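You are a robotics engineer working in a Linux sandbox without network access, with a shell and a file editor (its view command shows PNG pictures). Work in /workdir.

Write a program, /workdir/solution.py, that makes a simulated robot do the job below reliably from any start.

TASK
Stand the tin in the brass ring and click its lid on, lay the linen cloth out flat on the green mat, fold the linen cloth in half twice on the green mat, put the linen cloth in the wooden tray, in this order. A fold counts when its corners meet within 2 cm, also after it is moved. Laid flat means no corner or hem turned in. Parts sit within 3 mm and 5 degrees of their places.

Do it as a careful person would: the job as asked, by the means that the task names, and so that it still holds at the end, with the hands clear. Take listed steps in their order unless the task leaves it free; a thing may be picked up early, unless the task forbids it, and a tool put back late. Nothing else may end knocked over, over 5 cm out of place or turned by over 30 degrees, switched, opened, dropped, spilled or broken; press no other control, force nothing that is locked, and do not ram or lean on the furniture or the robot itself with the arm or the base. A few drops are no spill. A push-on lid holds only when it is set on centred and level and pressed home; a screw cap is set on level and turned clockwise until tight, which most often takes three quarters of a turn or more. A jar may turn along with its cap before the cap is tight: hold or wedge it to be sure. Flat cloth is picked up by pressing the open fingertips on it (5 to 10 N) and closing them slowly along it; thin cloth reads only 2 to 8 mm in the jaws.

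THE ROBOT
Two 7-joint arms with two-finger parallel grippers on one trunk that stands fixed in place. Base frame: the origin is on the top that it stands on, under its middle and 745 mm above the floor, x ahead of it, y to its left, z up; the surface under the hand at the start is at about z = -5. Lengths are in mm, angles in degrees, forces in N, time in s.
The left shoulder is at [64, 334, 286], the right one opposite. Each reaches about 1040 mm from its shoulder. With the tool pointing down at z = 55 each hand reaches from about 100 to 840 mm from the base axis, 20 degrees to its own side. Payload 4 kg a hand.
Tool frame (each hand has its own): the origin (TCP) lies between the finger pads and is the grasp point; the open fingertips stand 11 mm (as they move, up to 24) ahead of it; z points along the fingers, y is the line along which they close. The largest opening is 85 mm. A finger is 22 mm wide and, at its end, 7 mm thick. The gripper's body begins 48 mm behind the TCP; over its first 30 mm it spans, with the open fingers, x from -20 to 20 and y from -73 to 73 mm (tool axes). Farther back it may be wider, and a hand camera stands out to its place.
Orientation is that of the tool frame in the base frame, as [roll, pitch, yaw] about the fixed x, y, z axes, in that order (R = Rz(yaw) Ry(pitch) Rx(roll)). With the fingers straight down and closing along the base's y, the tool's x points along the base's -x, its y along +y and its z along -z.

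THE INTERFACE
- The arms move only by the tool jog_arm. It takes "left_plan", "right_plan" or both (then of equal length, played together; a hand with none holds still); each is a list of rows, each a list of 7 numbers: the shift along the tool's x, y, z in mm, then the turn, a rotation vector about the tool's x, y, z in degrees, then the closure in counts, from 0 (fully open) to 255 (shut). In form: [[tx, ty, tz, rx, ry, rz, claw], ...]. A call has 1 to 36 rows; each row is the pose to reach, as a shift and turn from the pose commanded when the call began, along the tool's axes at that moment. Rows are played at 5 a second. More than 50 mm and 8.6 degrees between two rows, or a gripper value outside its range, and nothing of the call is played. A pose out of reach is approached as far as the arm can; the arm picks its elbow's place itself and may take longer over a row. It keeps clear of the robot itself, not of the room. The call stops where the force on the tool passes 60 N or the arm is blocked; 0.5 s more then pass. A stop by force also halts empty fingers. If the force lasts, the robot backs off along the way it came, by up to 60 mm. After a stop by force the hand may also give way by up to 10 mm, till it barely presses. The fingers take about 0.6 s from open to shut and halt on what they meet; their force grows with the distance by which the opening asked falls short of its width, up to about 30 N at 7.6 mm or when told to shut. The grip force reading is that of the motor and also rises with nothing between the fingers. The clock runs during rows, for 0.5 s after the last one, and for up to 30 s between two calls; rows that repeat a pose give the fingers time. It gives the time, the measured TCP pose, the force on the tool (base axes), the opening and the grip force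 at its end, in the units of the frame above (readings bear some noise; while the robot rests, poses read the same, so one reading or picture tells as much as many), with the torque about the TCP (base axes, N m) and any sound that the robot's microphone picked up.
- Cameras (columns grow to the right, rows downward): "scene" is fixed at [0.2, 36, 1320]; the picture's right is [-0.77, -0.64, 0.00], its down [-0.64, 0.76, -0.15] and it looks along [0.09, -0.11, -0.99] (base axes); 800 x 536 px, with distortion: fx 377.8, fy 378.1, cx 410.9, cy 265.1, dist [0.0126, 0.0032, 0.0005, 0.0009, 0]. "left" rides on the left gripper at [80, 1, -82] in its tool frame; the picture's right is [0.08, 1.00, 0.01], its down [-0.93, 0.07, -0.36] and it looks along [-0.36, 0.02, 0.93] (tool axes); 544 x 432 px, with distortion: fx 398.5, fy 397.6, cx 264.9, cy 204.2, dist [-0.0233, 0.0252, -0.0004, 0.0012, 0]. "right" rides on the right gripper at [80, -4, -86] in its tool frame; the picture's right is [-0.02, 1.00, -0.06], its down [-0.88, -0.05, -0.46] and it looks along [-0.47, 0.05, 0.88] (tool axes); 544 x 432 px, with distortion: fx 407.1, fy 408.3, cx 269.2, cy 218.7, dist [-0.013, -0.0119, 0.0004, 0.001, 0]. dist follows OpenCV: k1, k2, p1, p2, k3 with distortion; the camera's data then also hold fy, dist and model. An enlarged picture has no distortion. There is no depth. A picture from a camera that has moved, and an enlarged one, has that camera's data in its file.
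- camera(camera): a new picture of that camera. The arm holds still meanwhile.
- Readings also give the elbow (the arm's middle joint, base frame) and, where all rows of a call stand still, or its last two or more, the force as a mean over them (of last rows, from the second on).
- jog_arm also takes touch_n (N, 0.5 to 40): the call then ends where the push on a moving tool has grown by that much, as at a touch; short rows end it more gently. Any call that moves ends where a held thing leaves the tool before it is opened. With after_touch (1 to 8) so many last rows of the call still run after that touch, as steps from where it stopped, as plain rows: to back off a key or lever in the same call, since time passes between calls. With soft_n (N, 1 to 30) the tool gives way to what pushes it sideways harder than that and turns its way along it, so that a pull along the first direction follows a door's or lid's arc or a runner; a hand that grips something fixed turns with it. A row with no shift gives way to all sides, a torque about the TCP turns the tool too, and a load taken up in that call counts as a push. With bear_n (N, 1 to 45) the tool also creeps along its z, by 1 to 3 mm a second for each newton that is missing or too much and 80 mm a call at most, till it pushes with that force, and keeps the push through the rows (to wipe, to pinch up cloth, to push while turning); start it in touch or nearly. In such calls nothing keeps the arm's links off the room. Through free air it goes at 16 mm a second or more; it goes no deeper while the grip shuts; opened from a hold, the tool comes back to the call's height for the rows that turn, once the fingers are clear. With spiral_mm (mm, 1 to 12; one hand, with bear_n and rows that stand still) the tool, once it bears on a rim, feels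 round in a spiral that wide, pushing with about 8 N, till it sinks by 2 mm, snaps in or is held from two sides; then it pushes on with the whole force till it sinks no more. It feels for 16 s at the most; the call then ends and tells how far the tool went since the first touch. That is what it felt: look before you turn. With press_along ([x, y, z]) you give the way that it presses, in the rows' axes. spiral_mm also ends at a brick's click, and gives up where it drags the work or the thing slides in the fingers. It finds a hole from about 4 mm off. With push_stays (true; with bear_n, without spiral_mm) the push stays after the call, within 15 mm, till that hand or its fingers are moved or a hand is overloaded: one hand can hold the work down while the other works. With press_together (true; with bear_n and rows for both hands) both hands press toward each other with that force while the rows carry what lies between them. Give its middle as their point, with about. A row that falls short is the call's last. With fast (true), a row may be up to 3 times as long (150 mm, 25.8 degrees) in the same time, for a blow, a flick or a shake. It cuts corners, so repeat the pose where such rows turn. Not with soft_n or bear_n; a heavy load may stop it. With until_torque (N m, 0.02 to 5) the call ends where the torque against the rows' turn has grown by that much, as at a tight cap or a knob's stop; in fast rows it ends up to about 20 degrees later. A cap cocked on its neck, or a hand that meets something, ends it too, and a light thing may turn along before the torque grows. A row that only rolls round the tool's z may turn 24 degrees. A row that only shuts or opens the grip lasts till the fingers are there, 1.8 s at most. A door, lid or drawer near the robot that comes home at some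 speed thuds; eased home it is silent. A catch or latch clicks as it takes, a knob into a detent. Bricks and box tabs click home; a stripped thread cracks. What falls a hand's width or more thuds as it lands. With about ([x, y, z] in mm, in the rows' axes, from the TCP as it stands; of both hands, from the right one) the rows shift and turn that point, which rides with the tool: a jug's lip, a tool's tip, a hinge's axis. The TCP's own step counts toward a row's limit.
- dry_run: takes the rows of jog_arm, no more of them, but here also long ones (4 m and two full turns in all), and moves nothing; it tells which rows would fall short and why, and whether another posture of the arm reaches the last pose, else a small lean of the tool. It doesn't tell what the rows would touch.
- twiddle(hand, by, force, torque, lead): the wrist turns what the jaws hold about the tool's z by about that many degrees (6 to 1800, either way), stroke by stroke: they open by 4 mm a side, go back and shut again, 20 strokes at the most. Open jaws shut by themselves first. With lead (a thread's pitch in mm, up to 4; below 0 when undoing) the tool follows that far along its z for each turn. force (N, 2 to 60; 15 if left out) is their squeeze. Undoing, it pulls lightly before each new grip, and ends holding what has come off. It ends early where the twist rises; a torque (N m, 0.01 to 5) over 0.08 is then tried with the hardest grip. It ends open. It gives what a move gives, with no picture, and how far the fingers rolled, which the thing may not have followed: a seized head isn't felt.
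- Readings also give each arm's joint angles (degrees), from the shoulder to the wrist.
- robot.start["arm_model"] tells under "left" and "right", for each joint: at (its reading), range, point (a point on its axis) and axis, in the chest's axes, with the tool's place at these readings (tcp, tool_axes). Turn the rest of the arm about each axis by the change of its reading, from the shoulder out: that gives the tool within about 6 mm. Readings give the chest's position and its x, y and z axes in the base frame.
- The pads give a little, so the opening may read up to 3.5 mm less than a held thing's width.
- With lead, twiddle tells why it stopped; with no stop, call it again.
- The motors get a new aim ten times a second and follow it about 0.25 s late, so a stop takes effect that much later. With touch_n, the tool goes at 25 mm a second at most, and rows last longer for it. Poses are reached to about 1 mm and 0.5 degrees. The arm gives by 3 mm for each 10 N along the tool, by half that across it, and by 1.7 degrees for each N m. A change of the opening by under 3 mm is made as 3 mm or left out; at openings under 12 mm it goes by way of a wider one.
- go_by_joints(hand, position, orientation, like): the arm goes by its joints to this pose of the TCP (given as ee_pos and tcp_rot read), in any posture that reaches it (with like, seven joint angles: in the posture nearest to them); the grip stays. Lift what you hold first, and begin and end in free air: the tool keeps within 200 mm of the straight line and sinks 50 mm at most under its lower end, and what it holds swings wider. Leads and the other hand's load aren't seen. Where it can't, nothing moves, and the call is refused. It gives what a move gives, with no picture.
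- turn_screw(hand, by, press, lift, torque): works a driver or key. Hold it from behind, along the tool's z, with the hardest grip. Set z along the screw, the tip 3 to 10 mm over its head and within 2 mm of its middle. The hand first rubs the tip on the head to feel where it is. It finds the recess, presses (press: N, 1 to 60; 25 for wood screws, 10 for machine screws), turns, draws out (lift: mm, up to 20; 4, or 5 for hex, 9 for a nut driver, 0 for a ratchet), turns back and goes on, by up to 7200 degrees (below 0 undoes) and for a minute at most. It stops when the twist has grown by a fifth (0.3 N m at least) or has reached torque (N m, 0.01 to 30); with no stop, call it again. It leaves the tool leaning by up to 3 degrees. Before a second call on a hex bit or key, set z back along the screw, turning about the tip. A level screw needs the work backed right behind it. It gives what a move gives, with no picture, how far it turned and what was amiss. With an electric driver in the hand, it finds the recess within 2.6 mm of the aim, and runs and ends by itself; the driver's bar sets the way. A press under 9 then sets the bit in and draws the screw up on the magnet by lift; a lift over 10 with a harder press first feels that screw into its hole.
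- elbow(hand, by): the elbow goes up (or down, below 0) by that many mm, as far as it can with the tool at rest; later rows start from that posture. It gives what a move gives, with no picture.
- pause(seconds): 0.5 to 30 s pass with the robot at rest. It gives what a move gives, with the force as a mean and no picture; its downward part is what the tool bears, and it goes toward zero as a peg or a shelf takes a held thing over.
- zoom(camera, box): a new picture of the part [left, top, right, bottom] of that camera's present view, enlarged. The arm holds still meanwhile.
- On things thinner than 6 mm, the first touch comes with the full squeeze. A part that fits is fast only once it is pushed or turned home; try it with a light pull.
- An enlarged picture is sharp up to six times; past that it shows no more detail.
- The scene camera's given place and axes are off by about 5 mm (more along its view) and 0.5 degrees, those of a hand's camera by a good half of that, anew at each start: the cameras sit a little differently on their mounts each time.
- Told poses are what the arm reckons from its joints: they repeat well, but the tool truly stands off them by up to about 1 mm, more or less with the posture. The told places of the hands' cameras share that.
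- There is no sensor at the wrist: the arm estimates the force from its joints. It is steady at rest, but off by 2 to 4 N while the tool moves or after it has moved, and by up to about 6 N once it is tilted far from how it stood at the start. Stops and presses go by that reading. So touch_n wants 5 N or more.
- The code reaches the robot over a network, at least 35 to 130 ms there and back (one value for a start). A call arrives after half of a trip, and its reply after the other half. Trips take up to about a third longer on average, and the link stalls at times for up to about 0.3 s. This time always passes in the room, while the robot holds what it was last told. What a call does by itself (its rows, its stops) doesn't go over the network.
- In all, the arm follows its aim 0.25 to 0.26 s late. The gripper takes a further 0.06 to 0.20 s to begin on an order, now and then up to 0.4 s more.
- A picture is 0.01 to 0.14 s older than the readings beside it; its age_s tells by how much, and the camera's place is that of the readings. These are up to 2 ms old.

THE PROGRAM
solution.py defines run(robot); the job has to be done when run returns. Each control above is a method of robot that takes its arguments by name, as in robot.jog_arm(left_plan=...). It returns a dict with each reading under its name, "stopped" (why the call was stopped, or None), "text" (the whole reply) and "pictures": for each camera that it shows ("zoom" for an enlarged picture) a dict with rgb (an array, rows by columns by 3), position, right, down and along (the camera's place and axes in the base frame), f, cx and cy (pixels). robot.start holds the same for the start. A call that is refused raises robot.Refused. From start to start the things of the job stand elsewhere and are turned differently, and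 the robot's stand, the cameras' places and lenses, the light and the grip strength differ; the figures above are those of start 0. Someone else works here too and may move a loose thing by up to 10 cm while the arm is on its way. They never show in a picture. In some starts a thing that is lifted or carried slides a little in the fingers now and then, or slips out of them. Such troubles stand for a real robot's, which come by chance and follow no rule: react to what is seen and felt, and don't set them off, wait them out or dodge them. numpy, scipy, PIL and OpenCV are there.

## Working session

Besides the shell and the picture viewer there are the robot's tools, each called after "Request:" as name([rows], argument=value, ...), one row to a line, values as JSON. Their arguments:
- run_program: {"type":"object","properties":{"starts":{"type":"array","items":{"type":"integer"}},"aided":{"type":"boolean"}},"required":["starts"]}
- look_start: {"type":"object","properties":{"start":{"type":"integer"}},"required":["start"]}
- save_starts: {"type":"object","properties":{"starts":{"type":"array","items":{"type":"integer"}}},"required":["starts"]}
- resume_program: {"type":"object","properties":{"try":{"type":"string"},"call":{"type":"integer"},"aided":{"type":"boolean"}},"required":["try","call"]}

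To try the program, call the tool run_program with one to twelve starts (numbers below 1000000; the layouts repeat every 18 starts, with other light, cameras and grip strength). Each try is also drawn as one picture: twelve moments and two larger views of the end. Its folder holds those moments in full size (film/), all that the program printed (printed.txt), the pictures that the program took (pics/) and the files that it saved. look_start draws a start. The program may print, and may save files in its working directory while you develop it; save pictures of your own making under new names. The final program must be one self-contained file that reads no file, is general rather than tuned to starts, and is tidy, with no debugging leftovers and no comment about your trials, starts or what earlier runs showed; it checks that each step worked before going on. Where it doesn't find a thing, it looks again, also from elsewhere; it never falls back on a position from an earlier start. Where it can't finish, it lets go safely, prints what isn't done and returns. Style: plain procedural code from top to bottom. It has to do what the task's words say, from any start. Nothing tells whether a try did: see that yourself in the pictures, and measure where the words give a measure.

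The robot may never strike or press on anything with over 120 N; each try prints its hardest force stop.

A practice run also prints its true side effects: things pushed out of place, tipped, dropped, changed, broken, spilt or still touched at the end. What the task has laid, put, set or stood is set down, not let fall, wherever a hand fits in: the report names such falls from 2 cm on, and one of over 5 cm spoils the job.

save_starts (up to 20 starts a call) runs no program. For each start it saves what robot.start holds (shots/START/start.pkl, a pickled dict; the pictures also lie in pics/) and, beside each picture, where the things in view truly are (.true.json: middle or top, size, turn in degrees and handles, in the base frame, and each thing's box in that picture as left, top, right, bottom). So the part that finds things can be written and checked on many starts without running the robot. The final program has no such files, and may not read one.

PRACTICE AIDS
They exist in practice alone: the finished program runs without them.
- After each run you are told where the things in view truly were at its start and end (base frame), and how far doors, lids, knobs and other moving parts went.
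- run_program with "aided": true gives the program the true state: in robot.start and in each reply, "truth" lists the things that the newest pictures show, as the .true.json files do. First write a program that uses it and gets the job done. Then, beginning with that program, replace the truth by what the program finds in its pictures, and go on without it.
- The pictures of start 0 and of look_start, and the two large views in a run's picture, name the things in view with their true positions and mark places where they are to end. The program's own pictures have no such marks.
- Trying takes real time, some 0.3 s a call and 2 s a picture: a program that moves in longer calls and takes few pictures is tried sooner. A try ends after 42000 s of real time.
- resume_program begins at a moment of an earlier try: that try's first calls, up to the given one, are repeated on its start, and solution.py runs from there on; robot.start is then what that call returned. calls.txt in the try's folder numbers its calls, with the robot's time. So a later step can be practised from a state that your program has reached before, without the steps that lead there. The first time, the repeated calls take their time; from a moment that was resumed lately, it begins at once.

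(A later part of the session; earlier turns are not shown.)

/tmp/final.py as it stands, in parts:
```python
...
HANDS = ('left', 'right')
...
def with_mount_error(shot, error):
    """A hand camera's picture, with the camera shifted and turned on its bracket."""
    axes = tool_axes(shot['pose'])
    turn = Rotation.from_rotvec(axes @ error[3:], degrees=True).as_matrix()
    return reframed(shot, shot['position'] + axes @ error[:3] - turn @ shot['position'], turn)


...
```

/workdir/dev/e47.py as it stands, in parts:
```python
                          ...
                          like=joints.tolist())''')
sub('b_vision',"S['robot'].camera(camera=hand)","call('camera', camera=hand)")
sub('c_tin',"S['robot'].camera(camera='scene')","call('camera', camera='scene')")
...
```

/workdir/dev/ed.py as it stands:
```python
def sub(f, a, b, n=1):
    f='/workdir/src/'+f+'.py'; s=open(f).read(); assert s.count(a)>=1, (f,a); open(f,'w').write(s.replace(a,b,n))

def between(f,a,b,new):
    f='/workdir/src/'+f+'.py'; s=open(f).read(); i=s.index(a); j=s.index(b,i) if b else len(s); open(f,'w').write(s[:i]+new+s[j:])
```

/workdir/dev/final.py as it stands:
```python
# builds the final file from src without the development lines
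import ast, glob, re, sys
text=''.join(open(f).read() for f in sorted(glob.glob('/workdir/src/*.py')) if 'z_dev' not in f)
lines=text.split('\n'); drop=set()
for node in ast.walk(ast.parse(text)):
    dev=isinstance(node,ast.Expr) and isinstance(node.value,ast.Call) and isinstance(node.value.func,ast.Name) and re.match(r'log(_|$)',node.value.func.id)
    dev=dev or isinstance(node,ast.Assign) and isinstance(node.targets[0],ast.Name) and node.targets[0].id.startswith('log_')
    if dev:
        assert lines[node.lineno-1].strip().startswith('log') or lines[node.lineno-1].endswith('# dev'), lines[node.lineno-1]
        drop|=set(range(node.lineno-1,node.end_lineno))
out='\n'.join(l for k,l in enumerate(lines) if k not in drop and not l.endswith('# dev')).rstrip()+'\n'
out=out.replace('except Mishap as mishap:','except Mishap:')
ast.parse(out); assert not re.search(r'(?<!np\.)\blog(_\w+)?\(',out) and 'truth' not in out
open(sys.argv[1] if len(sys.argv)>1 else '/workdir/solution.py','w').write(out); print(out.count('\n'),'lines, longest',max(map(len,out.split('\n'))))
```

```bash
cd /workdir; awk 'length>120{print FILENAME": "FNR": "$0}' solution.py; grep -n -i -E "truth|trial|start [0-9]|layout|run [0-9]|debug|log\(|pickle|open\(|sys\.|os\.|print\(|TODO" solution.py; sed -n '326,600p' solution.py
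```

```text
solution.py: 1392:     plans = [dict(zip(hands, both)) for hands in permutations(HANDS) for both in product(*map(slide_ways, hands, paths))]
393:    return np.log(rgb + 8), seen
530:        trials = np.stack(np.meshgrid(ticks, ticks, ticks), -1).reshape(-1, 3)
531:        columns = np.int32(180.5 + 10 * (trials[:, :2] @ rays.T + trials[:, 2:]))
532:        best = trials[answer[np.arange(len(rays)), columns].sum(1).argmax()]
543:    glaring = view['colour'][..., 0] > np.log(252)
1925:        print('Stopped: %s. Not done: %s.' % (reason, '; '.join(name for _, name in steps)))

# ---------------------------------------------------------------- pictures

def reframed(picture, origin, axes):
    """The picture with its camera's place and axes carried out of the frame given."""
    turned = {key: axes @ picture[key] for key in ('right', 'down', 'along')}
    return dict(picture, position=origin + axes @ picture['position'], **turned)


def with_mount_error(shot, error):
    """A hand camera's picture, with the camera shifted and turned on its bracket."""
    axes = tool_axes(shot['pose'])
    turn = Rotation.from_rotvec(axes @ error[3:], degrees=True).as_matrix()
    return reframed(shot, shot['position'] + axes @ error[:3] - turn @ shot['position'], turn)


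def snap(hand='right'):
    """A new picture from a hand's camera."""
    reply = call('camera', camera=hand)
    shot = with_mount_error(dict(reply['pictures'][hand], pose=pose(hand)), S['mount error'] * (hand == 'right'))
    return shot


def view_pose(xy, height, yaw, lean):
    """A pose of the right hand whose camera looks at xy from above, with about this lean, or None."""
    mount = S['mount']
    ray = unit(mount['along'] - .12 * mount['down'])
    q = np.array([0, 0, 0, yaw, 0, 0, 0.])
    aim = tool_axes(q) @ ray
    upright = -unit(aim[:2]) * np.degrees(np.arccos(-aim[2]))
    for slant in (0, 4, -4, 8, -8, 12, -12, 16, -16, 20, -20, 25, -25, 30):
        q[4:6] = upright + lean + unit(xy - FOOT['right']) * slant
        aim = tool_axes(q) @ ray
        q[:3] = lifted(xy, S['z0']) + aim * height / aim[2] - tool_axes(q) @ mount['position']
        if in_reach('right', q):
            return q
    return None


def look_at(xy, height, turn=0, lean=(0, 0)):
    """Take the right hand's camera over xy, its picture's top toward the mat's front, and take a picture."""
    for extra in (0, -20, 20, -45, 45, -90):
        q = view_pose(xy, height, heading(-S['v']) % 360 + turn + extra, lean)
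        if q is not None:
            if length((pose('right') - q)[:6]) > 3 or S['claw']['right']:
                jump('right', q)
            return snap()
    raise GiveUp('the camera cannot be taken to where it has to look')


def project(picture, points):
    d = np.asarray(points, float) - picture['position']
    depth = np.maximum(d @ picture['along'], 1)
    x, y = d @ picture['right'] / depth, d @ picture['down'] / depth
    if picture.get('dist') is not None:
        k1, k2, p1, p2, k3 = picture['dist']
        r = np.minimum(x * x + y * y, 3)
        scale = 1 + k1 * r + k2 * r * r + k3 * r ** 3
        x, y = x * scale + 2 * p1 * x * y + p2 * (r + 2 * x * x), y * scale + p1 * (r + 2 * y * y) + 2 * p2 * x * y
    return np.stack([picture['cx'] + picture['f'] * x, picture['cy'] + picture.get('fy', picture['f']) * y], -1)


def sample(picture, xy, z):
    """The logarithm of the colours at a 2D array of points on a level plane, and which of them are in view."""
    pixels = np.float32(project(picture, lifted(xy, z)))
    seen = ((pixels > 1) & (pixels < np.array(picture['rgb'].shape[1::-1]) - 2)).all(-1)
    rgb = cv2.remap(np.float32(picture['rgb']), pixels, None, cv2.INTER_LINEAR, borderMode=cv2.BORDER_REPLICATE)
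    return np.log(rgb + 8), seen


def shadow(picture, points, z):
    """Where points appear on the level plane z."""
    eye, points = np.asarray(picture['position']), np.asarray(points, float)
    return (eye + (points - eye) * ((eye[2] - z) / np.maximum(eye[2] - points[..., 2], 20))[..., None])[..., :2]


def covered(view, points):
    """The cells of a plan view inside the convex hull of these points."""
    places = np.clip((np.asarray(points) - view['grid'][0, 0]) / view['step'], -9000, 9000)
    mask = np.zeros(view['seen'].shape, np.uint8)
    return cv2.fillConvexPoly(mask, cv2.convexHull(np.int32(np.round(places))), 1) > 0


def cells(view, points):
    ij = np.int32(np.round((np.asarray(points) - view['grid'][0, 0]) / view['step']))
    ij = np.clip(ij, 0, len(view['grid']) - 1)
    return ij[..., 1], ij[..., 0]


def plan_view(picture, middle, half, z, step=1):
    """The picture redrawn as seen from straight above, with its own hand's fingers counted as not seen."""
    ticks = np.arange(-half, half + 1, step, dtype=float)
    grid = np.stack(np.meshgrid(ticks, ticks), -1) + middle
    colour, seen = sample(picture, grid, z)
    view = dict(picture=picture, grid=grid, step=step, z=z, colour=blur(colour, .8), seen=seen)
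    if 'pose' in picture:
        q = picture['pose']
        for side in (-1, 1):
            finger = np.array([[x, side * y, d] for x in (-15, 15) for y in (39, 66) for d in (-50, 14)])
            view['seen'] &= ~covered(view, shadow(picture, q[:3] + finger @ tool_axes(q).T, z))
    return view


def blur(image, sigma):
    return cv2.GaussianBlur(np.float32(image), (0, 0), sigma)


def grown(mask, by):
    """The mask widened by so many cells, or narrowed if that is below zero."""
    if by < 0:
        return ~grown(~mask, -by)
    return cv2.distanceTransform(np.uint8(~mask), cv2.DIST_L2, 5) <= by


def largest(mask):
    count, labels, stats, _ = cv2.connectedComponentsWithStats(np.uint8(mask))
    return labels == 1 + np.argmax(stats[1:, cv2.CC_STAT_AREA]) if count > 1 else mask


def outline(view, mask):
    """The outline of a mask, anticlockwise, with a point at every step."""
    points = max(cv2.findContours(np.uint8(mask), cv2.RETR_EXTERNAL, cv2.CHAIN_APPROX_NONE)[0], key=len)[:, 0]
    if cv2.contourArea(points, True) < 0:
        points = points[::-1]
    points = ndimage.gaussian_filter1d(np.float64(points), 1.2, axis=0, mode='wrap')
    points = np.vstack([points, points[:1]])
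    run = np.r_[0, np.cumsum(np.linalg.norm(np.diff(points, axis=0), axis=1))]
    even = np.stack([np.interp(np.arange(run[-1]), run, points[:, k]) for k in (0, 1)], -1)
    return view['grid'][0, 0] + even * view['step']


def fit_rectangle(points, angles, slack):
    """The rectangle whose sides run through most outline points: (middle, angle, size, share of points on it)."""
    middle, best = (points.min(0) + points.max(0)) / 2, None
    for angle in angles:
        sides, share = [], 0
        for normal in way(angle + np.array([0, 180, 90, 270])):
            reach = (points - middle) @ normal
            votes = ndimage.gaussian_filter1d(np.float64(np.bincount(np.int32(reach[reach > 10] + .5))), slack,
                                              mode='constant')
            sides.append(np.argmax(votes))
            share += votes.max() * 2.5 * slack / len(points)
        if best is None or share > best[3]:
            shift = way(angle) * (sides[0] - sides[1]) / 2 + way(angle + 90) * (sides[2] - sides[3]) / 2
            best = middle + shift, angle, np.array([sides[0] + sides[1], sides[2] + sides[3]], float), share
    return best


def corners_of(middle, angle, size):
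    halves = np.array([[1, 1], [-1, 1], [-1, -1], [1, -1]]) * size / 2
    return middle + halves @ way(np.array([angle, angle + 90]))


# ---------------------------------------------------------------- the mat, the tray and the round things

GREEN, RED = np.float32([-.65, 1, -.35]), np.float32([.85, -2.1, 1.25])

MAT_SIZE = np.array([960, 680])
TRAY_FLOOR, TRAY_RIM, TRAY_WALL = 6, 24, 6.5

# For each round thing: the usual height of its top over the mat and the mix of colours in which it stands out.
ROUND = {'ring': (18, [-1, 2, 0]), 'tin': (36, [0, 1, 0]), 'lid': (18, RED), 'lid on the tin': (40, RED)}


def find_round(name, picture):
    """Where a round thing appears at its usual height: (xy, radius), or None."""
    height, mix = ROUND[name]
    z = S['z0'] + height
    middle = shadow(picture, picture['position'] + picture['along'] * 100, z)
    view = plan_view(picture, middle, int(min(.9 * (picture['position'][2] - z), 380)), z, 1.5)
    image = view['colour'] @ np.float32(mix)

    def around(radius):
        return np.array([np.roll(image, -np.int32(np.round(d[::-1] * radius / 1.5)), (0, 1))
                         for d in way(np.arange(0, 360, 22.5))])

    best = 0
    inside = grown(view['seen'], -20)
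    for radius in (27, 29.5, 32, 34.5) if name == 'ring' else (24.5, 27, 29.5):
        if name == 'ring':
            steps = around(radius) - np.maximum(around(radius - 6), around(radius + 6))
        else:
            steps = (np.minimum(around(radius - 5), around(radius - 9) + .2)
                     - np.maximum(around(radius + 5), around(radius + 13)))
        score = np.sort(steps, 0)[2:7].mean(0) * inside
        if score.max() > best:
            best, xy, found = score.max(), view['grid'][np.unravel_index(score.argmax(), score.shape)], radius
    kind = name.split()[0]
    S['clearest'][kind] = max(best, S['clearest'].get(kind, 0))
    return fit_circle(name, picture, xy, found) if best > np.clip(.55 * S['clearest'][kind], .1, .18) else None


def fit_circle(name, picture, xy, radius):
    """Fit the ring's bright top, the tin's rim or the circle that is printed on the lid."""
    rays = way(np.arange(0, 360, 5.))
    share, sigma, order = {'ring': (1, 25, 2), 'tin': (1, 7, 1)}.get(name, (.85, 7, 2))
    radius *= share
    for span in (4, .8):
        radii = radius + np.arange(-18, 18, .1)
        colour, _ = sample(picture, xy + rays[:, None] * radii[:, None], S['z0'] + ROUND[name][0])
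        profile = colour @ ROUND['ring'][1] if name == 'ring' else colour[..., 1]
        answer = -ndimage.gaussian_filter1d(profile - profile.mean(), sigma, axis=1, order=order, truncate=5)
        answer = np.sqrt(np.maximum(answer, 0))
        ticks = np.linspace(-span, span, 17)
        trials = np.stack(np.meshgrid(ticks, ticks, ticks), -1).reshape(-1, 3)
        columns = np.int32(180.5 + 10 * (trials[:, :2] @ rays.T + trials[:, 2:]))
        best = trials[answer[np.arange(len(rays)), columns].sum(1).argmax()]
        xy, radius = xy + best[:2], radius + best[2]
    return xy, radius / share


def find_mat(picture, share):
    """The direction of the green mat's long sides and the points of the mat that are in view, or None."""
    view = plan_view(picture, np.array([150., -50.]), 900, S['z0'], 3)
    green = view['colour'][..., 1] - view['colour'][..., 0]
    near = view['seen'] & (np.linalg.norm(view['grid'] - [150, -50], axis=-1) < 200)
    mat, rest = np.percentile(green[near], 60), np.percentile(green[view['seen']], 45)
    glaring = view['colour'][..., 0] > np.log(252)
    mask = grown(grown(view['seen'] & ~glaring & (green > rest + share * (mat - rest)), -4), 4)
    mask &= largest(grown(mask, 12))
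    if mat - rest < .08 or mask.sum() * view['step'] ** 2 < 150000:
        return None
    angle = fit_rectangle(outline(view, grown(grown(mask, 20), -20)), np.arange(0, 90, .5), 4)[1]
    points = view['grid'][mask]
    angle = max(angle, angle + 90, key=lambda a: np.std(points @ way(a)))
    size = np.ptp(np.percentile(points @ way(np.array([angle, angle + 90])).T, [.3, 99.7], axis=0), axis=0)
    return (angle, points) if np.abs(size / MAT_SIZE - .98).max() < .07 else None


def find_mat_edge(picture, point, outward):
    """The exact line of one of the mat's edges near a guess: a point on it and its outward direction."""
    along, out = np.arange(-260, 261, 4.)[:, None, None], np.arange(-45, 46.)
    best = -1
    for angle in heading(outward) + np.arange(-2, 2.1, .25):
        colour, seen = sample(picture, point + along * way(angle + 90) + out[:, None] * way(angle), S['z0'])
        drop = -ndimage.gaussian_filter1d(colour[..., 1] - colour[..., 0], 1.5, axis=1, order=1)
        drop = (np.clip(drop, -.1, .1) * seen).sum(0)
        if drop.max() > best:
            best, line = drop.max(), (point + out[drop.argmax()] * way(angle), way(angle))
    return line


def find_tray(picture, ring):
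    """The rectangle of the tray's rim, or None. It is the patch of wood in which the ring stands."""
    view = plan_view(picture, ring, 340, S['z0'] + TRAY_RIM)
    tint = view['colour'] @ np.float32([[1, 0], [-1, 1], [0, -1]])
    away = np.linalg.norm(view['grid'] - ring, axis=-1)
    wood = np.median(tint[(away > 40) & (away < 60)], axis=0)
    for tolerance in (.16, .12, .09, .07, .2):
        alike = np.linalg.norm((tint - wood) * [1, .6], axis=-1) < tolerance
        mask = view['seen'] & (alike | (tint[..., 0] > wood[0]))
        mask = largest(grown(grown(ndimage.binary_fill_holes(grown(mask, 2) | (away < 38)), -52), 50))
        if mask.sum() < 30000:
            continue
        middle, angle, size, share = fit_rectangle(outline(view, mask), np.arange(0, 90, .5), 1.5)
        if size[0] < size[1]:
            angle, size = angle + 90, size[::-1]
        if way(angle) @ (middle - ring) < 0:
            angle += 180
        ring_to_end = size[0] / 2 - way(angle) @ (middle - ring)
        if share > .4 and 30 < ring_to_end < 56 and 1.26 < size[0] / size[1] < 1.35:
            return middle, angle, size
    return None


# ---------------------------------------------------------------- getting to know the table

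def survey_mat():
    """Find the mat with the scene camera and feel for its height."""
    park('left')
    for aside in (0, 25, -25):
        picture = call('camera', camera='scene')['pictures']['scene']
        found = find_mat(picture, .6) or find_mat(picture, .8) or find_mat(picture, .4)
        if found:
            break
```

```bash
cd /workdir; sed -n '600,850p' solution.py
```

```text
            break
        jump('right', np.array([*FOOT['right'] + way(aside) * 460, 300, 180 + aside, 0, 0, 0]))
    else:
        raise GiveUp('the green mat was not found')
    angle, points = found
    S['v'] = way(wrap(angle + 90, 180))
    S['u'] = way(heading(S['v']) + 90)
    S['back'], S['front'] = np.percentile(points @ S['v'], [.3, 99.7])
    S['end'], S['far end'] = np.percentile(points @ S['u'], [.3, 99.7])
    bare = spot(S['end'] + 300, -200)
    q = tip_pose(bare, 0, middle_yaw('right', bare), 0)
    jump('right', changed(q, height=150))
    move('right', changed(q, rise=40), changed(q, rise=22), step=25)
    if not feel('right', changed(q, rise=-25)):
        raise GiveUp('the mat was not felt')
    S['z0'] = pose('right')[2] - tip_ahead(0)


def search(name, guesses):
    """Look for a round thing at the places given, and then all over the table's reachable part."""
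    elsewhere = [spot(S['end'] + along, out) for along in (-50, 250, -250) for out in (-130, -380)]
    for xy in list(guesses) + elsewhere:
        found = find_round(name, look_at(xy, 420))
        if found is not None:
            return found[0]
    raise GiveUp('the %s was not found' % name)


def locate(name, guess):
    """The middle and the radius of a round thing, measured from close above it."""
    for _ in range(4):
        found = find_round(name, look_at(guess, 230))
        if found is not None and length(found[0] - guess) < 15:
            return found
        guess = search(name, [guess]) if found is None else found[0]
    raise GiveUp('the %s could not be made out' % name)


def calibrate_camera():
    """Find how the right hand's camera sits on its bracket from views of the ring and the lid from several sides."""
    for _ in range(3):
        ring = search('ring', [])
        sights = []
        for height, turn, aside in ((520, 0, 80), (230, 0, 60), (230, -90, 0), (230, -180, 60), (420, -180, 80)):
            shot = look_at(ring + S['u'] * aside, height, turn)
            sights += [(shot, k, found[0]) for k, name in enumerate(('ring', 'lid'))
                       if (found := find_round(name, shot)) is not None]
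        z = S['z0'] + ROUND['ring'][0]
        start = [np.median([xy for _, k, xy in sights if k == n] or [ring], axis=0) for n in (0, 1)]
        sights = [(shot, k, xy) for shot, k, xy in sights if length(xy - start[k]) < 25]

        def misfit(x):
            places = x[6:].reshape(2, 3)
            off = [(project(with_mount_error(shot, x[:6]), places[k]) - project(shot, lifted(xy, z)))
                   * (shot['position'][2] - z) / shot['f'] / .5 for shot, k, xy in sights]
            return np.concatenate([*off, x[:3] / 3, x[3:6] / .3, (places[:, 2] - z) / 2])

        fit = least_squares(misfit, np.r_[np.zeros(6), lifted(start, z).ravel()], loss='soft_l1')
        fit = least_squares(misfit, fit.x, loss='cauchy', f_scale=2)
        if len(sights) >= 5 and np.percentile(np.abs(fit.fun), 90) < 4:
            S['mount error'] = fit.x[:6]
            break
    S['ring'] = ring


def survey_tray(mark):
    """Measure the tray and its large bay, going by the round thing that marks the ring's place."""
    for height, turn in ((420, 0), (460, -30), (380, -90), (420, 30), (500, 0)):
        shot = look_at(S['ring'] + S['u'] * 105 + S['v'] * 15, height, turn)
        ring = find_round(mark, shot)
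        tray = None if ring is None else find_tray(shot, ring[0])
        if tray is not None:
            middle, angle, size = tray
            small_bay = 2 * (size[0] / 2 - way(angle) @ (middle - ring[0])) - TRAY_WALL
            S['ring'], S['tray'] = ring[0], tray
            S['bay'] = middle + way(angle) * small_bay / 2, angle, size - [small_bay, 0] - 2 * TRAY_WALL
            return
        S['ring'] = search(mark, [S['ring']])
    raise GiveUp('the tray was not found')


def survey_edges():
    """Measure the mat's front edge and its end with the hand camera."""
    tray_end = (corners_of(*S['tray']) @ S['u']).max()
    edge, end = spot(tray_end + 200, 0), spot(S['end'], -450)
    edge, S['v'] = find_mat_edge(look_at(edge - S['v'] * 120, 480), edge, S['v'])
    S['u'] = way(heading(S['v']) + 90)
    end = find_mat_edge(look_at(end + S['v'] * 90, 480), end, -S['u'])[0]
    S['front'], S['end'] = edge @ S['v'], end @ S['u']


def feel_table_edge():
    """Feel with the left hand how far the table reaches beyond the mat."""
    q = hold_pose('left', spot(S['work'], 62), -12, heading(S['u']) + 90)
    jump('left', changed(q, height=135))
    move('left', q)
    felt = feel('left', changed(q, q[:2] - S['v'] * 70))
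    edge = tip_place(pose('left')) @ S['v'] - 11
    move('left', q, changed(q, height=135))
    if not felt:
        raise GiveUp('the table\'s edge was not felt')
    if edge < S['front'] + 5:
        S['front'] = edge - 11
    S['table edge'] = edge - S['front']


# ---------------------------------------------------------------- the tin and its lid

def tray_walls():
    """Points along the tray's walls and its divider."""
    points = []
    for box in (corners_of(*S['tray']), corners_of(*S['bay'])):
        points += [np.linspace(a, b, 60) for a, b in zip(box, np.roll(box, 1, 0))]
    return np.concatenate(points)


def plan_transfer(xy, radius, obstacles):
    """Poses to take a round thing and to hold it level over the ring, with room for the fingers at both."""
    gap = 2 * radius + 16
    options = []
    for tilt in range(-24, 25, 2):
        for end_yaw in S['tray'][1] + 180 * np.arange(-2, 3):
            ends = [tip_pose(S['ring'], height, end_yaw, 2 * radius, way(end_yaw) * tilt) for height in (15, 130)]
            if not all(in_reach('right', q) and posture('right', q)[3] > 28 for q in ends):
                continue
            for turn in range(-90, 91, 10):
                yaw = end_yaw + turn
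                if not all(in_reach('right', tip_pose(xy, height, yaw, gap, way(yaw) * tilt)) for height in (0, 130)):
                    continue
                off = np.abs((obstacles - xy) @ way(np.array([yaw, yaw + 90])).T) - [11, gap / 2 + 12]
                room = off.max(1).min()
                options.append((abs(tilt) + abs(turn) / 10 + 3 * max(6 - room, 0) + abs(end_yaw - 180) / 60,
                                yaw, end_yaw, tilt))
    if not options:
        raise GiveUp('the ring is out of reach')
    return (gap, *min(options)[1:])


def press(force, **options):
    q = pose('right')
    play({'right': [q] * 8}, bear_n=force, press_along=(tool_axes(q).T @ [0, 0, -1]).tolist(), **options)


def pick_round(name, xy, radius, plan, grip_height, floor):
    """Grip a round thing so high above its foot; where `floor` is None, feel for what it stands on."""
    gap, yaw, _, tilt = plan
    down = tip_pose(xy, floor or 0, yaw, gap, way(yaw) * tilt)
    jump('right', changed(down, rise=115, opening=85))
    move('right', changed(down, rise=55, opening=85))
    still = find_round(name, snap())
    if still is None or length(still[0] - xy) > 12:
        return False
    move('right', changed(down, rise=42), step=5)
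    if floor is None:
        touch_down('right', down)
        floor = pose('right')[2] - down[2]
        if floor > TRAY_RIM + 2:
            return False
        height = max(min(floor, TRAY_FLOOR + 3) + grip_height, floor + 1.5)
    elif move('right', changed(down, rise=13), step=5, touch_n=12):
        return False
    else:
        height = floor + grip_height
    grip = tip_pose(xy, height, yaw, 2 * radius, way(yaw) * tilt)
    play({'right': [changed(grip, opening=w) for w in (gap, gap, 2 * radius + 6, 2 * radius, 2 * radius - 12)]})
    return abs(opening('right') - 2 * radius) < 7


def seat_round(radius, plan, grip_height, seat):
    """Carry the held thing to the ring and set it down there. True if it went down to its seat."""
    _, _, yaw, tilt = plan
    home = changed(tip_pose(S['ring'], seat + grip_height, yaw, 2 * radius, way(yaw) * tilt), opening=2 * radius - 12)
    over = changed(home, rise=max(TRAY_RIM + 8 - seat, 16))
    up, width = changed('right', rise=over[2] - pose('right')[2]), opening('right')
    if move('right', up, step=10) or move('right', over, changed(home, rise=16), step=5, touch_n=15):
        return False
    touch_down('right', home)
    if 4 < pose('right')[2] - home[2] < 16 and opening('right') > width - 3:
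        press(8, spiral_mm=7)
        S['ring'] = S['ring'] + (pose('right') - home)[:2]
    return pose('right')[2] - home[2] < 4 and opening('right') > width - 3


def take_to_ring(name, xy, radius, obstacles, grip_height, seat):
    """Take a round thing to its seat in the ring. One that is there already is lifted and seated anew."""
    inside = length(xy - S['ring']) < 20
    obstacles = np.vstack([obstacles, *S['snags'], *([] if inside else circle(S['ring'], radius + 4, 0)[:, :2])])
    plan = plan_transfer(xy, radius, obstacles[np.linalg.norm(obstacles - xy, axis=1) > radius])
    picked = pick_round(name, xy, radius, plan, grip_height, seat if inside else None)
    if not picked:
        S['snags'].append(xy + way(plan[1] + 90) * (radius + 12))
    seated = picked and seat_round(radius, plan, grip_height, seat)
    if S['claw']['right'] > claw(plan[0]) + 1:
        play({'right': [changed('right', opening=w) for w in (2 * radius + 4, plan[0], plan[0])]})
    return seated


def stand_tin_in_ring():
    xy, radius = locate('tin', search('tin', [S['tray'][0]]))
    for attempt in range(8):
        if length(xy - S['ring']) > 60:
            if attempt:
                survey_tray('ring')
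            S['ring'] = locate('ring', S['ring'])[0]
        lid = search('lid', [S['tray'][0]])
        obstacles = np.vstack([tray_walls(), lid + way(np.arange(0, 360, 10)) * (radius + 2)])
        seated = take_to_ring('tin', xy, radius, obstacles, 15, TRAY_FLOOR)
        xy = locate('tin', S['ring'] if seated else xy)[0]
        if seated and length(xy - S['ring']) < 7:
            return
    raise GiveUp('the tin would not go into the ring')


def locate_lid(guess):
    """The lid as (name, middle, radius); the name tells whether it lies on the tin."""
    xy = search('lid', [guess])
    name = 'lid on the tin' if length(xy - S['ring']) < 20 else 'lid'
    return (name, *locate(name, xy))


def press_lid_home(xy, radius, seat):
    """Press on the lid's middle with the shut fingertips, harder and harder. True once it clicks."""
    _, _, yaw, tilt = plan_transfer(xy, radius, tray_walls())
    top = tip_pose(xy, seat + 11, yaw, 0, way(yaw) * tilt)
    jump('right', changed(top, rise=80))
    move('right', changed(top, rise=18))
    touch_down('right', top)
    for force in (15, 30, 45):
        press(force)
        if 'snap' in S['heard']:
            return True
    return False


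def click_lid_on():
    S['heard'] = ''
    name, xy, radius = locate_lid(S['tray'][0])
    seat = TRAY_FLOOR + .79 * radius
    for attempt in range(8):
        if attempt and length(xy - S['ring']) > 60 and length(locate('tin', S['ring'])[0] - S['ring']) > 7:
            survey_tray('tin')
        seated = take_to_ring(name, xy, radius, tray_walls(), 1.5, seat)
        name, xy, _ = locate_lid(S['ring'])
        if seated and name == 'lid on the tin' and press_lid_home(xy, radius, seat):
            return
    raise GiveUp('the lid would not click on')


# ---------------------------------------------------------------- seeing the cloth

def circle(middle, radius, z):
```

```bash
cd /workdir/dev; cat > e52.py <<'E'
from ed import sub, between
sub('e_cloth', """    plans = [dict(zip(hands, both)) for hands in permutations(HANDS) for both in product(*map(slide_ways, hands, paths))]
""", """    plans = [dict(zip(hands, both)) for hands in permutations(HANDS)
             for both in product(*map(slide_ways, hands, paths))]
""")
sub('b_vision', "trials", "changes", 9)
s=open('final.py').read()
s=s.replace("ast.parse(out);", "out=re.sub(r'    shot = (with_mount_error.*)\\n    return shot\\n', r'    return \\1\\n', out)\nast.parse(out);")
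open('final.py','w').write(s)
E
python3 e52.py; python3 final.py; python3 lint.py | head -2; grep -n -A4 "^def snap" ../solution.py; grep -n "changes" ../solution.py; cp ../solution.py solution_107.py; cp -r ../src ../src_107; cd ..; python3 -c "import solution"; df -h . | tail -1
```

```text
1927 lines, longest 120
unused top set()
claw shadows {'opening'}
342:def snap(hand='right'):
343-    """A new picture from a hand's camera."""
344-    reply = call('camera', camera=hand)
345-    return with_mount_error(dict(reply['pictures'][hand], pose=pose(hand)), S['mount error'] * (hand == 'right'))
346-
529:        changes = np.stack(np.meshgrid(ticks, ticks, ticks), -1).reshape(-1, 3)
530:        columns = np.int32(180.5 + 10 * (changes[:, :2] @ rays.T + changes[:, 2:]))
531:        best = changes[answer[np.arange(len(rays)), columns].sum(1).argmax()]
/dev/vda        252G   18G   64G  23% /
```

Request:
run_program(starts=[1012,1013,1014,1015,1016,1017,1018,1019,1020,1021,1022,1023])

```text
start 1012: the program ran to its end; ended at 861 s after 314 calls; force stops 0; side effects: none; picture: runs/107_start1012/film.png
truly, at the start (base frame, mm): wooden tray middle [644.0, -445.0, 6.0], turned 128.0 degrees; wax tin middle [623.0, -469.0, 16.0], turned 128.0 degrees; tin lid middle [576.0, -392.0, 6.0], turned 128.0 degrees; linen cloth middle [450.0, -635.0, 16.0], its own corners [[475.0, -615.0, -6.0], [486.0, -520.0, 1.0], [343.0, -680.0, -6.0], [489.0, -713.0, -6.0]], 25% lying open; green mat top [128.0, -130.0, -6.0], turned 129.0 degrees; wooden tray top [619.0, -413.0, 0.0], turned 128.0 degrees; letter i block middle [558.0, -634.0, 5.0], turned 102.0 degrees; metal furniture bar middle [517.0, -777.0, 4.0], turned 118.0 degrees; star block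 middle [663.0, -690.0, 4.0], turned 137.0 degrees; spring quoin middle [460.0, -862.0, 10.0], turned 130.0 degrees; wooden reglet middle [627.0, -798.0, 4.0], turned 130.0 degrees; letter b block middle [721.0, -819.0, 5.0], turned 104.0 degrees
truly, at the end (base frame, mm): wooden tray middle [644.0, -445.0, 6.0], turned 128.0 degrees; wax tin middle [699.0, -548.0, 16.0], turned 128.0 degrees; tin lid middle [699.0, -548.0, 28.0], turned 128.0 degrees; linen cloth middle [630.0, -410.0, 3.0], its own corners [[644.0, -300.0, 3.0], [647.0, -297.0, 2.0], [645.0, -297.0, 0.0], [649.0, -305.0, 7.0]], 26% lying open; green mat top [128.0, -130.0, -6.0], turned 129.0 degrees; wooden tray top [619.0, -413.0, 0.0], turned 128.0 degrees; letter i block middle [559.0, -634.0, 5.0], turned 102.0 degrees; star block middle [663.0, -690.0, 4.0], turned 137.0 degrees; metal furniture bar middle [517.0, -777.0, 4.0], turned 118.0 degrees; wooden reglet middle [627.0, -798.0, 4.0], turned 130.0 degrees; spring quoin middle [460.0, -862.0, 10.0], turned 130.0 degrees; letter b block middle [721.0, -819.0, 5.0], turned 104.0 degrees

start 1013: the program ran to its end; ended at 1889 s after 675 calls; force stops 0; side effects: none; picture: runs/107_start1013/film.png
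truly, at the start (base frame, mm): wooden tray middle [606.0, -463.0, 4.0], turned 131.0 degrees; wax tin middle [588.0, -484.0, 12.0], turned 131.0 degrees; tin lid middle [543.0, -418.0, 4.0], turned 131.0 degrees; linen cloth middle [386.0, -656.0, 11.0], its own corners [[420.0, -635.0, -7.0], [411.0, -532.0, 19.0], [271.0, -677.0, -7.0], [414.0, -756.0, -7.0]], 27% lying open; green mat top [107.0, -165.0, -7.0], turned 130.0 degrees; wooden tray top [583.0, -436.0, -1.0], turned 131.0 degrees; letter i block middle [561.0, -643.0, 5.0], turned 159.0 degrees; wooden reglet middle [545.0, -733.0, 3.0], turned 156.0 degrees
truly, at the end (base frame, mm): wooden tray middle [607.0, -463.0, 4.0], turned 131.0 degrees; wax tin middle [657.0, -551.0, 12.0], turned 131.0 degrees; tin lid middle [657.0, -551.0, 23.0], turned 131.0 degrees; linen cloth middle [585.0, -434.0, 3.0], its own corners [[588.0, -323.0, -1.0], [602.0, -325.0, 2.0], [592.0, -318.0, -1.0], [594.0, -325.0, -1.0]], 26% lying open; green mat top [107.0, -165.0, -7.0], turned 130.0 degrees; wooden tray top [583.0, -436.0, -1.0], turned 131.0 degrees; letter i block middle [561.0, -643.0, 5.0], turned 159.0 degrees; wooden reglet middle [545.0, -733.0, 3.0], turned 156.0 degrees; star block middle [664.0, -702.0, 5.0], turned 172.0 degrees; metal furniture bar middle [556.0, -835.0, 3.0], turned 139.0 degrees; spring quoin middle [537.0, -893.0, 11.0], turned 145.0 degrees

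start 1014: the program ran to its end; ended at 1078 s after 400 calls; force stops 0; side effects: none; picture: runs/107_start1014/film.png
truly, at the start (base frame, mm): wooden tray middle [743.0, -280.0, 4.0], turned 138.0 degrees; wax tin middle [726.0, -306.0, 13.0], turned 138.0 degrees; tin lid middle [669.0, -240.0, 4.0], turned 138.0 degrees; linen cloth middle [573.0, -529.0, 10.0], its own corners [[606.0, -513.0, -8.0], [633.0, -403.0, 8.0], [483.0, -568.0, -8.0], [584.0, -673.0, -8.0]], 30% lying open; green mat top [176.0, -103.0, -8.0], turned 142.0 degrees; wooden tray top [714.0, -254.0, -2.0], turned 138.0 degrees; letter i block middle [749.0, -516.0, 4.0], turned 172.0 degrees; spring quoin middle [683.0, -696.0, 9.0], turned 113.0 degrees; wooden reglet middle [749.0, -591.0, 2.0], turned 148.0 degrees; metal furniture bar middle [756.0, -660.0, 2.0], turned 150.0 degrees; star block middle [806.0, -513.0, 4.0], turned -166.0 degrees
truly, at the end (base frame, mm): wooden tray middle [745.0, -273.0, 4.0], turned 135.0 degrees; tin lid middle [808.0, -366.0, 26.0], turned 133.0 degrees; linen cloth middle [717.0, -240.0, 0.0], its own corners [[728.0, -125.0, 0.0], [720.0, -130.0, -1.0], [736.0, -134.0, 2.0], [729.0, -129.0, 3.0]], 26% lying open; green mat top [176.0, -103.0, -8.0], turned 142.0 degrees; wooden tray top [718.0, -245.0, -2.0], turned 135.0 degrees; letter i block middle [749.0, -516.0, 4.0], turned 172.0 degrees; wooden reglet middle [749.0, -591.0, 2.0], turned 148.0 degrees; star block middle [806.0, -513.0, 4.0], turned -166.0 degrees; spring quoin middle [683.0, -696.0, 9.0], turned 113.0 degrees; metal furniture bar middle [756.0, -660.0, 2.0], turned 150.0 degrees

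start 1015: the program ran to its end; ended at 1603 s after 585 calls; force stops 0; side effects: none; picture: runs/107_start1015/film.png
truly, at the start (base frame, mm): wooden tray middle [578.0, -338.0, 10.0], turned 135.0 degrees; wax tin middle [560.0, -363.0, 19.0], turned 135.0 degrees; tin lid middle [507.0, -296.0, 10.0], turned 135.0 degrees; linen cloth middle [355.0, -462.0, 21.0], its own corners [[385.0, -455.0, -1.0], [392.0, -357.0, -1.0], [260.0, -506.0, -1.0], [355.0, -572.0, -1.0]], 27% lying open; green mat top [57.0, -70.0, -2.0], turned 132.0 degrees; wooden tray top [550.0, -311.0, 4.0], turned 135.0 degrees; letter i block middle [577.0, -566.0, 10.0], turned 169.0 degrees; metal furniture bar middle [500.0, -695.0, 8.0], turned 121.0 degrees; star block middle [611.0, -642.0, 10.0], turned 108.0 degrees; wooden reglet middle [566.0, -705.0, 8.0], turned 132.0 degrees; letter b block middle [674.0, -620.0, 10.0], turned 157.0 degrees; spring quoin middle [438.0, -757.0, 15.0], turned 88.0 degrees
truly, at the end (base frame, mm): wooden tray middle [578.0, -338.0, 10.0], turned 135.0 degrees; wax tin middle [641.0, -429.0, 19.0], turned 135.0 degrees; tin lid middle [641.0, -429.0, 31.0], turned 134.0 degrees; linen cloth middle [552.0, -303.0, 8.0], its own corners [[564.0, -190.0, 10.0], [566.0, -193.0, 10.0], [565.0, -200.0, 11.0], [561.0, -191.0, 5.0]], 25% lying open; green mat top [57.0, -70.0, -2.0], turned 132.0 degrees; wooden tray top [551.0, -311.0, 4.0], turned 135.0 degrees; letter i block middle [577.0, -566.0, 10.0], turned 169.0 degrees; star block middle [611.0, -642.0, 10.0], turned 108.0 degrees; metal furniture bar middle [500.0, -695.0, 8.0], turned 121.0 degrees; wooden reglet middle [566.0, -705.0, 8.0], turned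 132.0 degrees; letter b block middle [674.0, -620.0, 10.0], turned 157.0 degrees; spring quoin middle [438.0, -757.0, 15.0], turned 88.0 degrees

start 1016: the program ran to its end; ended at 2879 s after 1017 calls; force stops 0; side effects: none; picture: runs/107_start1016/film.png
truly, at the start (base frame, mm): wooden tray middle [542.0, -462.0, 7.0], turned 127.0 degrees; wax tin middle [521.0, -484.0, 16.0], turned 127.0 degrees; tin lid middle [478.0, -411.0, 7.0], turned 127.0 degrees; linen cloth middle [301.0, -586.0, 16.0], its own corners [[329.0, -569.0, -4.0], [347.0, -467.0, 3.0], [199.0, -608.0, -4.0], [257.0, -715.0, -4.0]], 31% lying open; green mat top [81.0, -131.0, -5.0], turned 123.0 degrees; wooden tray top [518.0, -432.0, 2.0], turned 127.0 degrees; letter i block middle [512.0, -685.0, 6.0], turned 83.0 degrees; star block middle [597.0, -746.0, 8.0], turned 101.0 degrees
truly, at the end (base frame, mm): wooden tray middle [546.0, -460.0, 7.0], turned 129.0 degrees; wax tin middle [598.0, -557.0, 16.0], turned 147.0 degrees; tin lid middle [598.0, -557.0, 28.0], turned 127.0 degrees; linen cloth middle [525.0, -426.0, 4.0], its own corners [[545.0, -317.0, 2.0], [547.0, -316.0, 7.0], [556.0, -323.0, 9.0], [542.0, -315.0, 2.0]], 26% lying open; green mat top [81.0, -131.0, -5.0], turned 123.0 degrees; wooden tray top [522.0, -430.0, 2.0], turned 129.0 degrees; letter i block middle [512.0, -685.0, 6.0], turned 83.0 degrees; star block middle [597.0, -746.0, 8.0], turned 101.0 degrees; wooden reglet middle [528.0, -824.0, 6.0], turned 87.0 degrees; metal furniture bar middle [440.0, -854.0, 5.0], turned 121.0 degrees; letter b block middle [624.0, -810.0, 7.0], turned 102.0 degrees; spring quoin middle [370.0, -851.0, 12.0], turned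 109.0 degrees

start 1017: the program ran to its end; ended at 1350 s after 500 calls; force stops 0; side effects: none; picture: runs/107_start1017/film.png
truly, at the start (base frame, mm): wooden tray middle [582.0, -451.0, 11.0], turned 124.0 degrees; wax tin middle [560.0, -472.0, 20.0], turned 124.0 degrees; tin lid middle [521.0, -396.0, 11.0], turned 124.0 degrees; linen cloth middle [359.0, -578.0, 18.0], its own corners [[376.0, -556.0, -1.0], [399.0, -478.0, -1.0], [245.0, -593.0, -1.0], [384.0, -677.0, -1.0]], 26% lying open; green mat top [123.0, -92.0, -1.0], turned 121.0 degrees; wooden tray top [561.0, -419.0, 5.0], turned 124.0 degrees; letter i block middle [476.0, -680.0, 10.0], turned 83.0 degrees; star block middle [549.0, -692.0, 10.0], turned 92.0 degrees; wooden reglet middle [507.0, -782.0, 10.0], turned 116.0 degrees; metal furniture bar middle [422.0, -813.0, 10.0], turned 107.0 degrees; spring quoin middle [363.0, -858.0, 17.0], turned 81.0 degrees
truly, at the end (base frame, mm): wooden tray middle [583.0, -451.0, 11.0], turned 124.0 degrees; wax tin middle [626.0, -551.0, 20.0], turned 124.0 degrees; tin lid middle [626.0, -551.0, 32.0], turned 124.0 degrees; linen cloth middle [569.0, -416.0, 8.0], its own corners [[593.0, -312.0, 9.0], [586.0, -309.0, 5.0], [589.0, -306.0, 6.0], [590.0, -302.0, 7.0]], 25% lying open; green mat top [123.0, -92.0, -1.0], turned 121.0 degrees; wooden tray top [561.0, -419.0, 5.0], turned 124.0 degrees; letter i block middle [476.0, -680.0, 10.0], turned 83.0 degrees; star block middle [549.0, -692.0, 10.0], turned 92.0 degrees; wooden reglet middle [507.0, -782.0, 10.0], turned 116.0 degrees; metal furniture bar middle [422.0, -813.0, 10.0], turned 107.0 degrees; letter b block middle [625.0, -787.0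, 10.0], turned 94.0 degrees

start 1018: the program ran to its end; ended at 865 s after 333 calls; force stops 0; side effects: none; picture: runs/107_start1018/film.png
truly, at the start (base frame, mm): wooden tray middle [495.0, -425.0, 12.0], turned 128.0 degrees; wax tin middle [474.0, -448.0, 21.0], turned 128.0 degrees; tin lid middle [428.0, -372.0, 12.0], turned 128.0 degrees; linen cloth middle [252.0, -601.0, 22.0], its own corners [[280.0, -612.0, 0.0], [328.0, -510.0, 14.0], [151.0, -623.0, 0.0], [274.0, -681.0, 0.0]], 23% lying open; green mat top [24.0, -88.0, -1.0], turned 123.0 degrees; wooden tray top [471.0, -393.0, 6.0], turned 128.0 degrees; letter i block middle [406.0, -661.0, 11.0], turned 155.0 degrees; star block middle [502.0, -705.0, 11.0], turned 101.0 degrees; wooden reglet middle [387.0, -721.0, 9.0], turned 147.0 degrees; letter b block middle [507.0, -820.0, 12.0], turned 145.0 degrees; metal furniture bar middle [406.0, -821.0, 9.0], turned 116.0 degrees; spring quoin middle [308.0, -780.0, 17.0], turned 109.0 degrees
truly, at the end (base frame, mm): wooden tray middle [495.0, -425.0, 12.0], turned 128.0 degrees; wax tin middle [547.0, -526.0, 21.0], turned 127.0 degrees; tin lid middle [547.0, -526.0, 33.0], turned 127.0 degrees; linen cloth middle [480.0, -389.0, 8.0], its own corners [[492.0, -280.0, 6.0], [496.0, -280.0, 6.0], [490.0, -277.0, 13.0], [495.0, -281.0, 14.0]], 26% lying open; green mat top [24.0, -88.0, -1.0], turned 123.0 degrees; wooden tray top [471.0, -393.0, 6.0], turned 128.0 degrees; letter i block middle [406.0, -661.0, 11.0], turned 155.0 degrees; star block middle [502.0, -705.0, 11.0], turned 101.0 degrees; wooden reglet middle [387.0, -721.0, 9.0], turned 147.0 degrees; letter b block middle [507.0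, -820.0, 12.0], turned 145.0 degrees; metal furniture bar middle [406.0, -821.0, 9.0], turned 116.0 degrees; spring quoin middle [308.0, -780.0, 17.0], turned 109.0 degrees

start 1019: the program ran to its end; ended at 1445 s after 531 calls; force stops 0; side effects: none; picture: runs/107_start1019/film.png
truly, at the start (base frame, mm): wooden tray middle [605.0, -405.0, 3.0], turned 131.0 degrees; wax tin middle [586.0, -428.0, 12.0], turned 131.0 degrees; tin lid middle [538.0, -358.0, 3.0], turned 131.0 degrees; linen cloth middle [375.0, -548.0, 8.0], its own corners [[408.0, -547.0, -9.0], [447.0, -437.0, 0.0], [305.0, -570.0, -3.0], [378.0, -665.0, -9.0]], 31% lying open; green mat top [97.0, -93.0, -9.0], turned 128.0 degrees; wooden tray top [580.0, -376.0, -3.0], turned 131.0 degrees; letter i block middle [541.0, -580.0, 2.0], turned 148.0 degrees; wooden reglet middle [525.0, -688.0, 0.0], turned 121.0 degrees; star block middle [639.0, -689.0, 3.0], turned 164.0 degrees; metal furniture bar middle [530.0, -787.0, 1.0], turned 120.0 degrees; letter b block middle [650.0, -768.0, 3.0], turned 152.0 degrees; spring quoin middle [431.0, -842.0, 7.0], turned 146.0 degrees
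truly, at the end (base frame, mm): wooden tray middle [605.0, -405.0, 3.0], turned 131.0 degrees; wax tin middle [662.0, -500.0, 12.0], turned 132.0 degrees; tin lid middle [662.0, -500.0, 23.0], turned 131.0 degrees; linen cloth middle [584.0, -367.0, 0.0], its own corners [[592.0, -261.0, 1.0], [593.0, -254.0, -3.0], [596.0, -255.0, -2.0], [594.0, -255.0, -2.0]], 25% lying open; green mat top [97.0, -93.0, -9.0], turned 128.0 degrees; wooden tray top [580.0, -376.0, -3.0], turned 131.0 degrees; letter i block middle [541.0, -580.0, 2.0], turned 148.0 degrees; wooden reglet middle [525.0, -688.0, 0.0], turned 121.0 degrees; star block middle [639.0, -689.0, 3.0], turned 164.0 degrees; metal furniture bar middle [530.0, -787.0, 1.0], turned 120.0 degrees; spring quoin middle [431.0, -842.0, 7.0], turned 146.0 degrees

start 1020: the program ran to its end; ended at 805 s after 298 calls; force stops 0; side effects: none; picture: runs/107_start1020/film.png
truly, at the start (base frame, mm): wooden tray middle [540.0, -444.0, 5.0], turned 124.0 degrees; wax tin middle [518.0, -465.0, 14.0], turned 124.0 degrees; tin lid middle [478.0, -388.0, 5.0], turned 124.0 degrees; linen cloth middle [331.0, -637.0, 13.0], its own corners [[353.0, -601.0, -6.0], [351.0, -508.0, 10.0], [254.0, -707.0, 6.0], [360.0, -739.0, -6.0]], 28% lying open; green mat top [35.0, -116.0, -7.0], turned 128.0 degrees; wooden tray top [518.0, -412.0, -1.0], turned 124.0 degrees; letter i block middle [470.0, -654.0, 5.0], turned 130.0 degrees; metal furniture bar middle [431.0, -726.0, 3.0], turned 118.0 degrees; star block middle [573.0, -693.0, 6.0], turned 163.0 degrees; wooden reglet middle [504.0, -770.0, 3.0], turned 115.0 degrees
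truly, at the end (base frame, mm): wooden tray middle [540.0, -444.0, 5.0], turned 124.0 degrees; wax tin middle [584.0, -544.0, 14.0], turned 123.0 degrees; tin lid middle [584.0, -544.0, 26.0], turned 125.0 degrees; linen cloth middle [517.0, -403.0, 1.0], its own corners [[554.0, -303.0, 3.0], [549.0, -296.0, 0.0], [551.0, -297.0, 0.0], [549.0, -292.0, 1.0]], 26% lying open; green mat top [35.0, -116.0, -7.0], turned 128.0 degrees; wooden tray top [518.0, -412.0, -1.0], turned 124.0 degrees; letter i block middle [470.0, -654.0, 5.0], turned 130.0 degrees; star block middle [573.0, -693.0, 6.0], turned 163.0 degrees; metal furniture bar middle [431.0, -726.0, 3.0], turned 118.0 degrees; wooden reglet middle [504.0, -770.0, 3.0], turned 115.0 degrees; spring quoin middle [419.0, -870.0, 10.0], turned 138.0 degrees

start 1021: the program ran to its end; ended at 1381 s after 466 calls; force stops 0; side effects: none; picture: runs/107_start1021/film.png
truly, at the start (base frame, mm): wooden tray middle [533.0, -450.0, 11.0], turned 120.0 degrees; wax tin middle [508.0, -470.0, 21.0], turned 120.0 degrees; tin lid middle [472.0, -388.0, 11.0], turned 120.0 degrees; linen cloth middle [267.0, -613.0, 18.0], its own corners [[292.0, -585.0, -1.0], [297.0, -495.0, 13.0], [195.0, -688.0, -1.0], [305.0, -673.0, -1.0]], 26% lying open; green mat top [61.0, -109.0, -1.0], turned 123.0 degrees; wooden tray top [512.0, -415.0, 5.0], turned 120.0 degrees; letter i block middle [490.0, -692.0, 10.0], turned 132.0 degrees; star block middle [572.0, -707.0, 10.0], turned 111.0 degrees; wooden reglet middle [451.0, -752.0, 8.0], turned 112.0 degrees
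truly, at the end (base frame, mm): wooden tray middle [533.0, -450.0, 11.0], turned 120.0 degrees; wax tin middle [571.0, -559.0, 21.0], turned 121.0 degrees; tin lid middle [571.0, -559.0, 33.0], turned 120.0 degrees; linen cloth middle [520.0, -408.0, 7.0], its own corners [[543.0, -308.0, 11.0], [548.0, -300.0, 8.0], [551.0, -302.0, 8.0], [551.0, -302.0, 7.0]], 25% lying open; green mat top [61.0, -109.0, -1.0], turned 123.0 degrees; wooden tray top [512.0, -415.0, 5.0], turned 120.0 degrees; letter i block middle [490.0, -692.0, 10.0], turned 132.0 degrees; star block middle [572.0, -707.0, 10.0], turned 111.0 degrees; wooden reglet middle [451.0, -752.0, 8.0], turned 112.0 degrees; metal furniture bar middle [420.0, -824.0, 8.0], turned 122.0 degrees; letter b block middle [598.0, -797.0, 11.0], turned 86.0 degrees; spring quoin middle [354.0, -862.0, 16.0], turned 117.0 degrees

start 1022: the program ran to its end; ended at 614 s after 234 calls; force stops 0; side effects: none; picture: runs/107_start1022/film.png
truly, at the start (base frame, mm): wooden tray middle [628.0, -475.0, 7.0], turned 128.0 degrees; wax tin middle [608.0, -502.0, 17.0], turned 128.0 degrees; tin lid middle [560.0, -424.0, 7.0], turned 128.0 degrees; linen cloth middle [424.0, -641.0, 14.0], its own corners [[449.0, -617.0, -5.0], [435.0, -523.0, 13.0], [332.0, -717.0, -5.0], [484.0, -691.0, -5.0]], 27% lying open; wooden tray top [603.0, -443.0, 1.0], turned 128.0 degrees; letter i block middle [537.0, -673.0, 5.0], turned 84.0 degrees; wooden reglet middle [556.0, -779.0, 4.0], turned 129.0 degrees; spring quoin middle [439.0, -847.0, 11.0], turned -180.0 degrees; star block middle [679.0, -723.0, 7.0], turned 141.0 degrees; metal furniture bar middle [533.0, -862.0, 5.0], turned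 114.0 degrees; letter b block middle [673.0, -828.0, 6.0], turned 89.0 degrees
truly, at the end (base frame, mm): wooden tray middle [629.0, -475.0, 7.0], turned 128.0 degrees; wax tin middle [684.0, -580.0, 17.0], turned 129.0 degrees; tin lid middle [684.0, -580.0, 30.0], turned 128.0 degrees; linen cloth middle [614.0, -438.0, 3.0], its own corners [[623.0, -325.0, 3.0], [630.0, -325.0, 2.0], [625.0, -329.0, 1.0], [627.0, -334.0, 4.0]], 25% lying open; green mat top [120.0, -165.0, -6.0], turned 129.0 degrees; wooden tray top [603.0, -443.0, 1.0], turned 128.0 degrees; letter i block middle [537.0, -673.0, 5.0], turned 84.0 degrees; wooden reglet middle [556.0, -779.0, 4.0], turned 129.0 degrees; star block middle [679.0, -723.0, 7.0], turned 141.0 degrees; spring quoin middle [439.0, -847.0, 11.0], turned -180.0 degrees; metal furniture bar middle [533.0, -862.0, 5.0], turned 114.0 degrees

start 1023: the program ran to its end; ended at 660 s after 259 calls; force stops 0; side effects: none; picture: runs/107_start1023/film.png
truly, at the start (base frame, mm): wooden tray middle [689.0, -278.0, 6.0], turned 140.0 degrees; wax tin middle [674.0, -304.0, 15.0], turned 140.0 degrees; tin lid middle [615.0, -241.0, 6.0], turned 140.0 degrees; linen cloth middle [447.0, -466.0, 15.0], its own corners [[473.0, -452.0, -5.0], [467.0, -355.0, -5.0], [338.0, -500.0, -5.0], [482.0, -579.0, -5.0]], 28% lying open; green mat top [127.0, -68.0, -6.0], turned 138.0 degrees; wooden tray top [660.0, -253.0, 0.0], turned 140.0 degrees; letter i block middle [668.0, -491.0, 6.0], turned 109.0 degrees; wooden reglet middle [663.0, -578.0, 5.0], turned 124.0 degrees
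truly, at the end (base frame, mm): wooden tray middle [689.0, -278.0, 6.0], turned 140.0 degrees; wax tin middle [760.0, -364.0, 15.0], turned 140.0 degrees; tin lid middle [760.0, -364.0, 27.0], turned 140.0 degrees; linen cloth middle [664.0, -247.0, 2.0], its own corners [[667.0, -137.0, 4.0], [658.0, -135.0, 1.0], [659.0, -135.0, 1.0], [663.0, -136.0, 2.0]], 24% lying open; green mat top [127.0, -68.0, -6.0], turned 138.0 degrees; wooden tray top [660.0, -252.0, 0.0], turned 140.0 degrees; letter i block middle [668.0, -491.0, 6.0], turned 109.0 degrees; wooden reglet middle [663.0, -578.0, 5.0], turned 124.0 degrees; star block middle [744.0, -535.0, 5.0], turned 113.0 degrees; spring quoin middle [591.0, -729.0, 10.0], turned 157.0 degrees; metal furniture bar middle [677.0, -705.0, 4.0], turned 110.0 degrees
```

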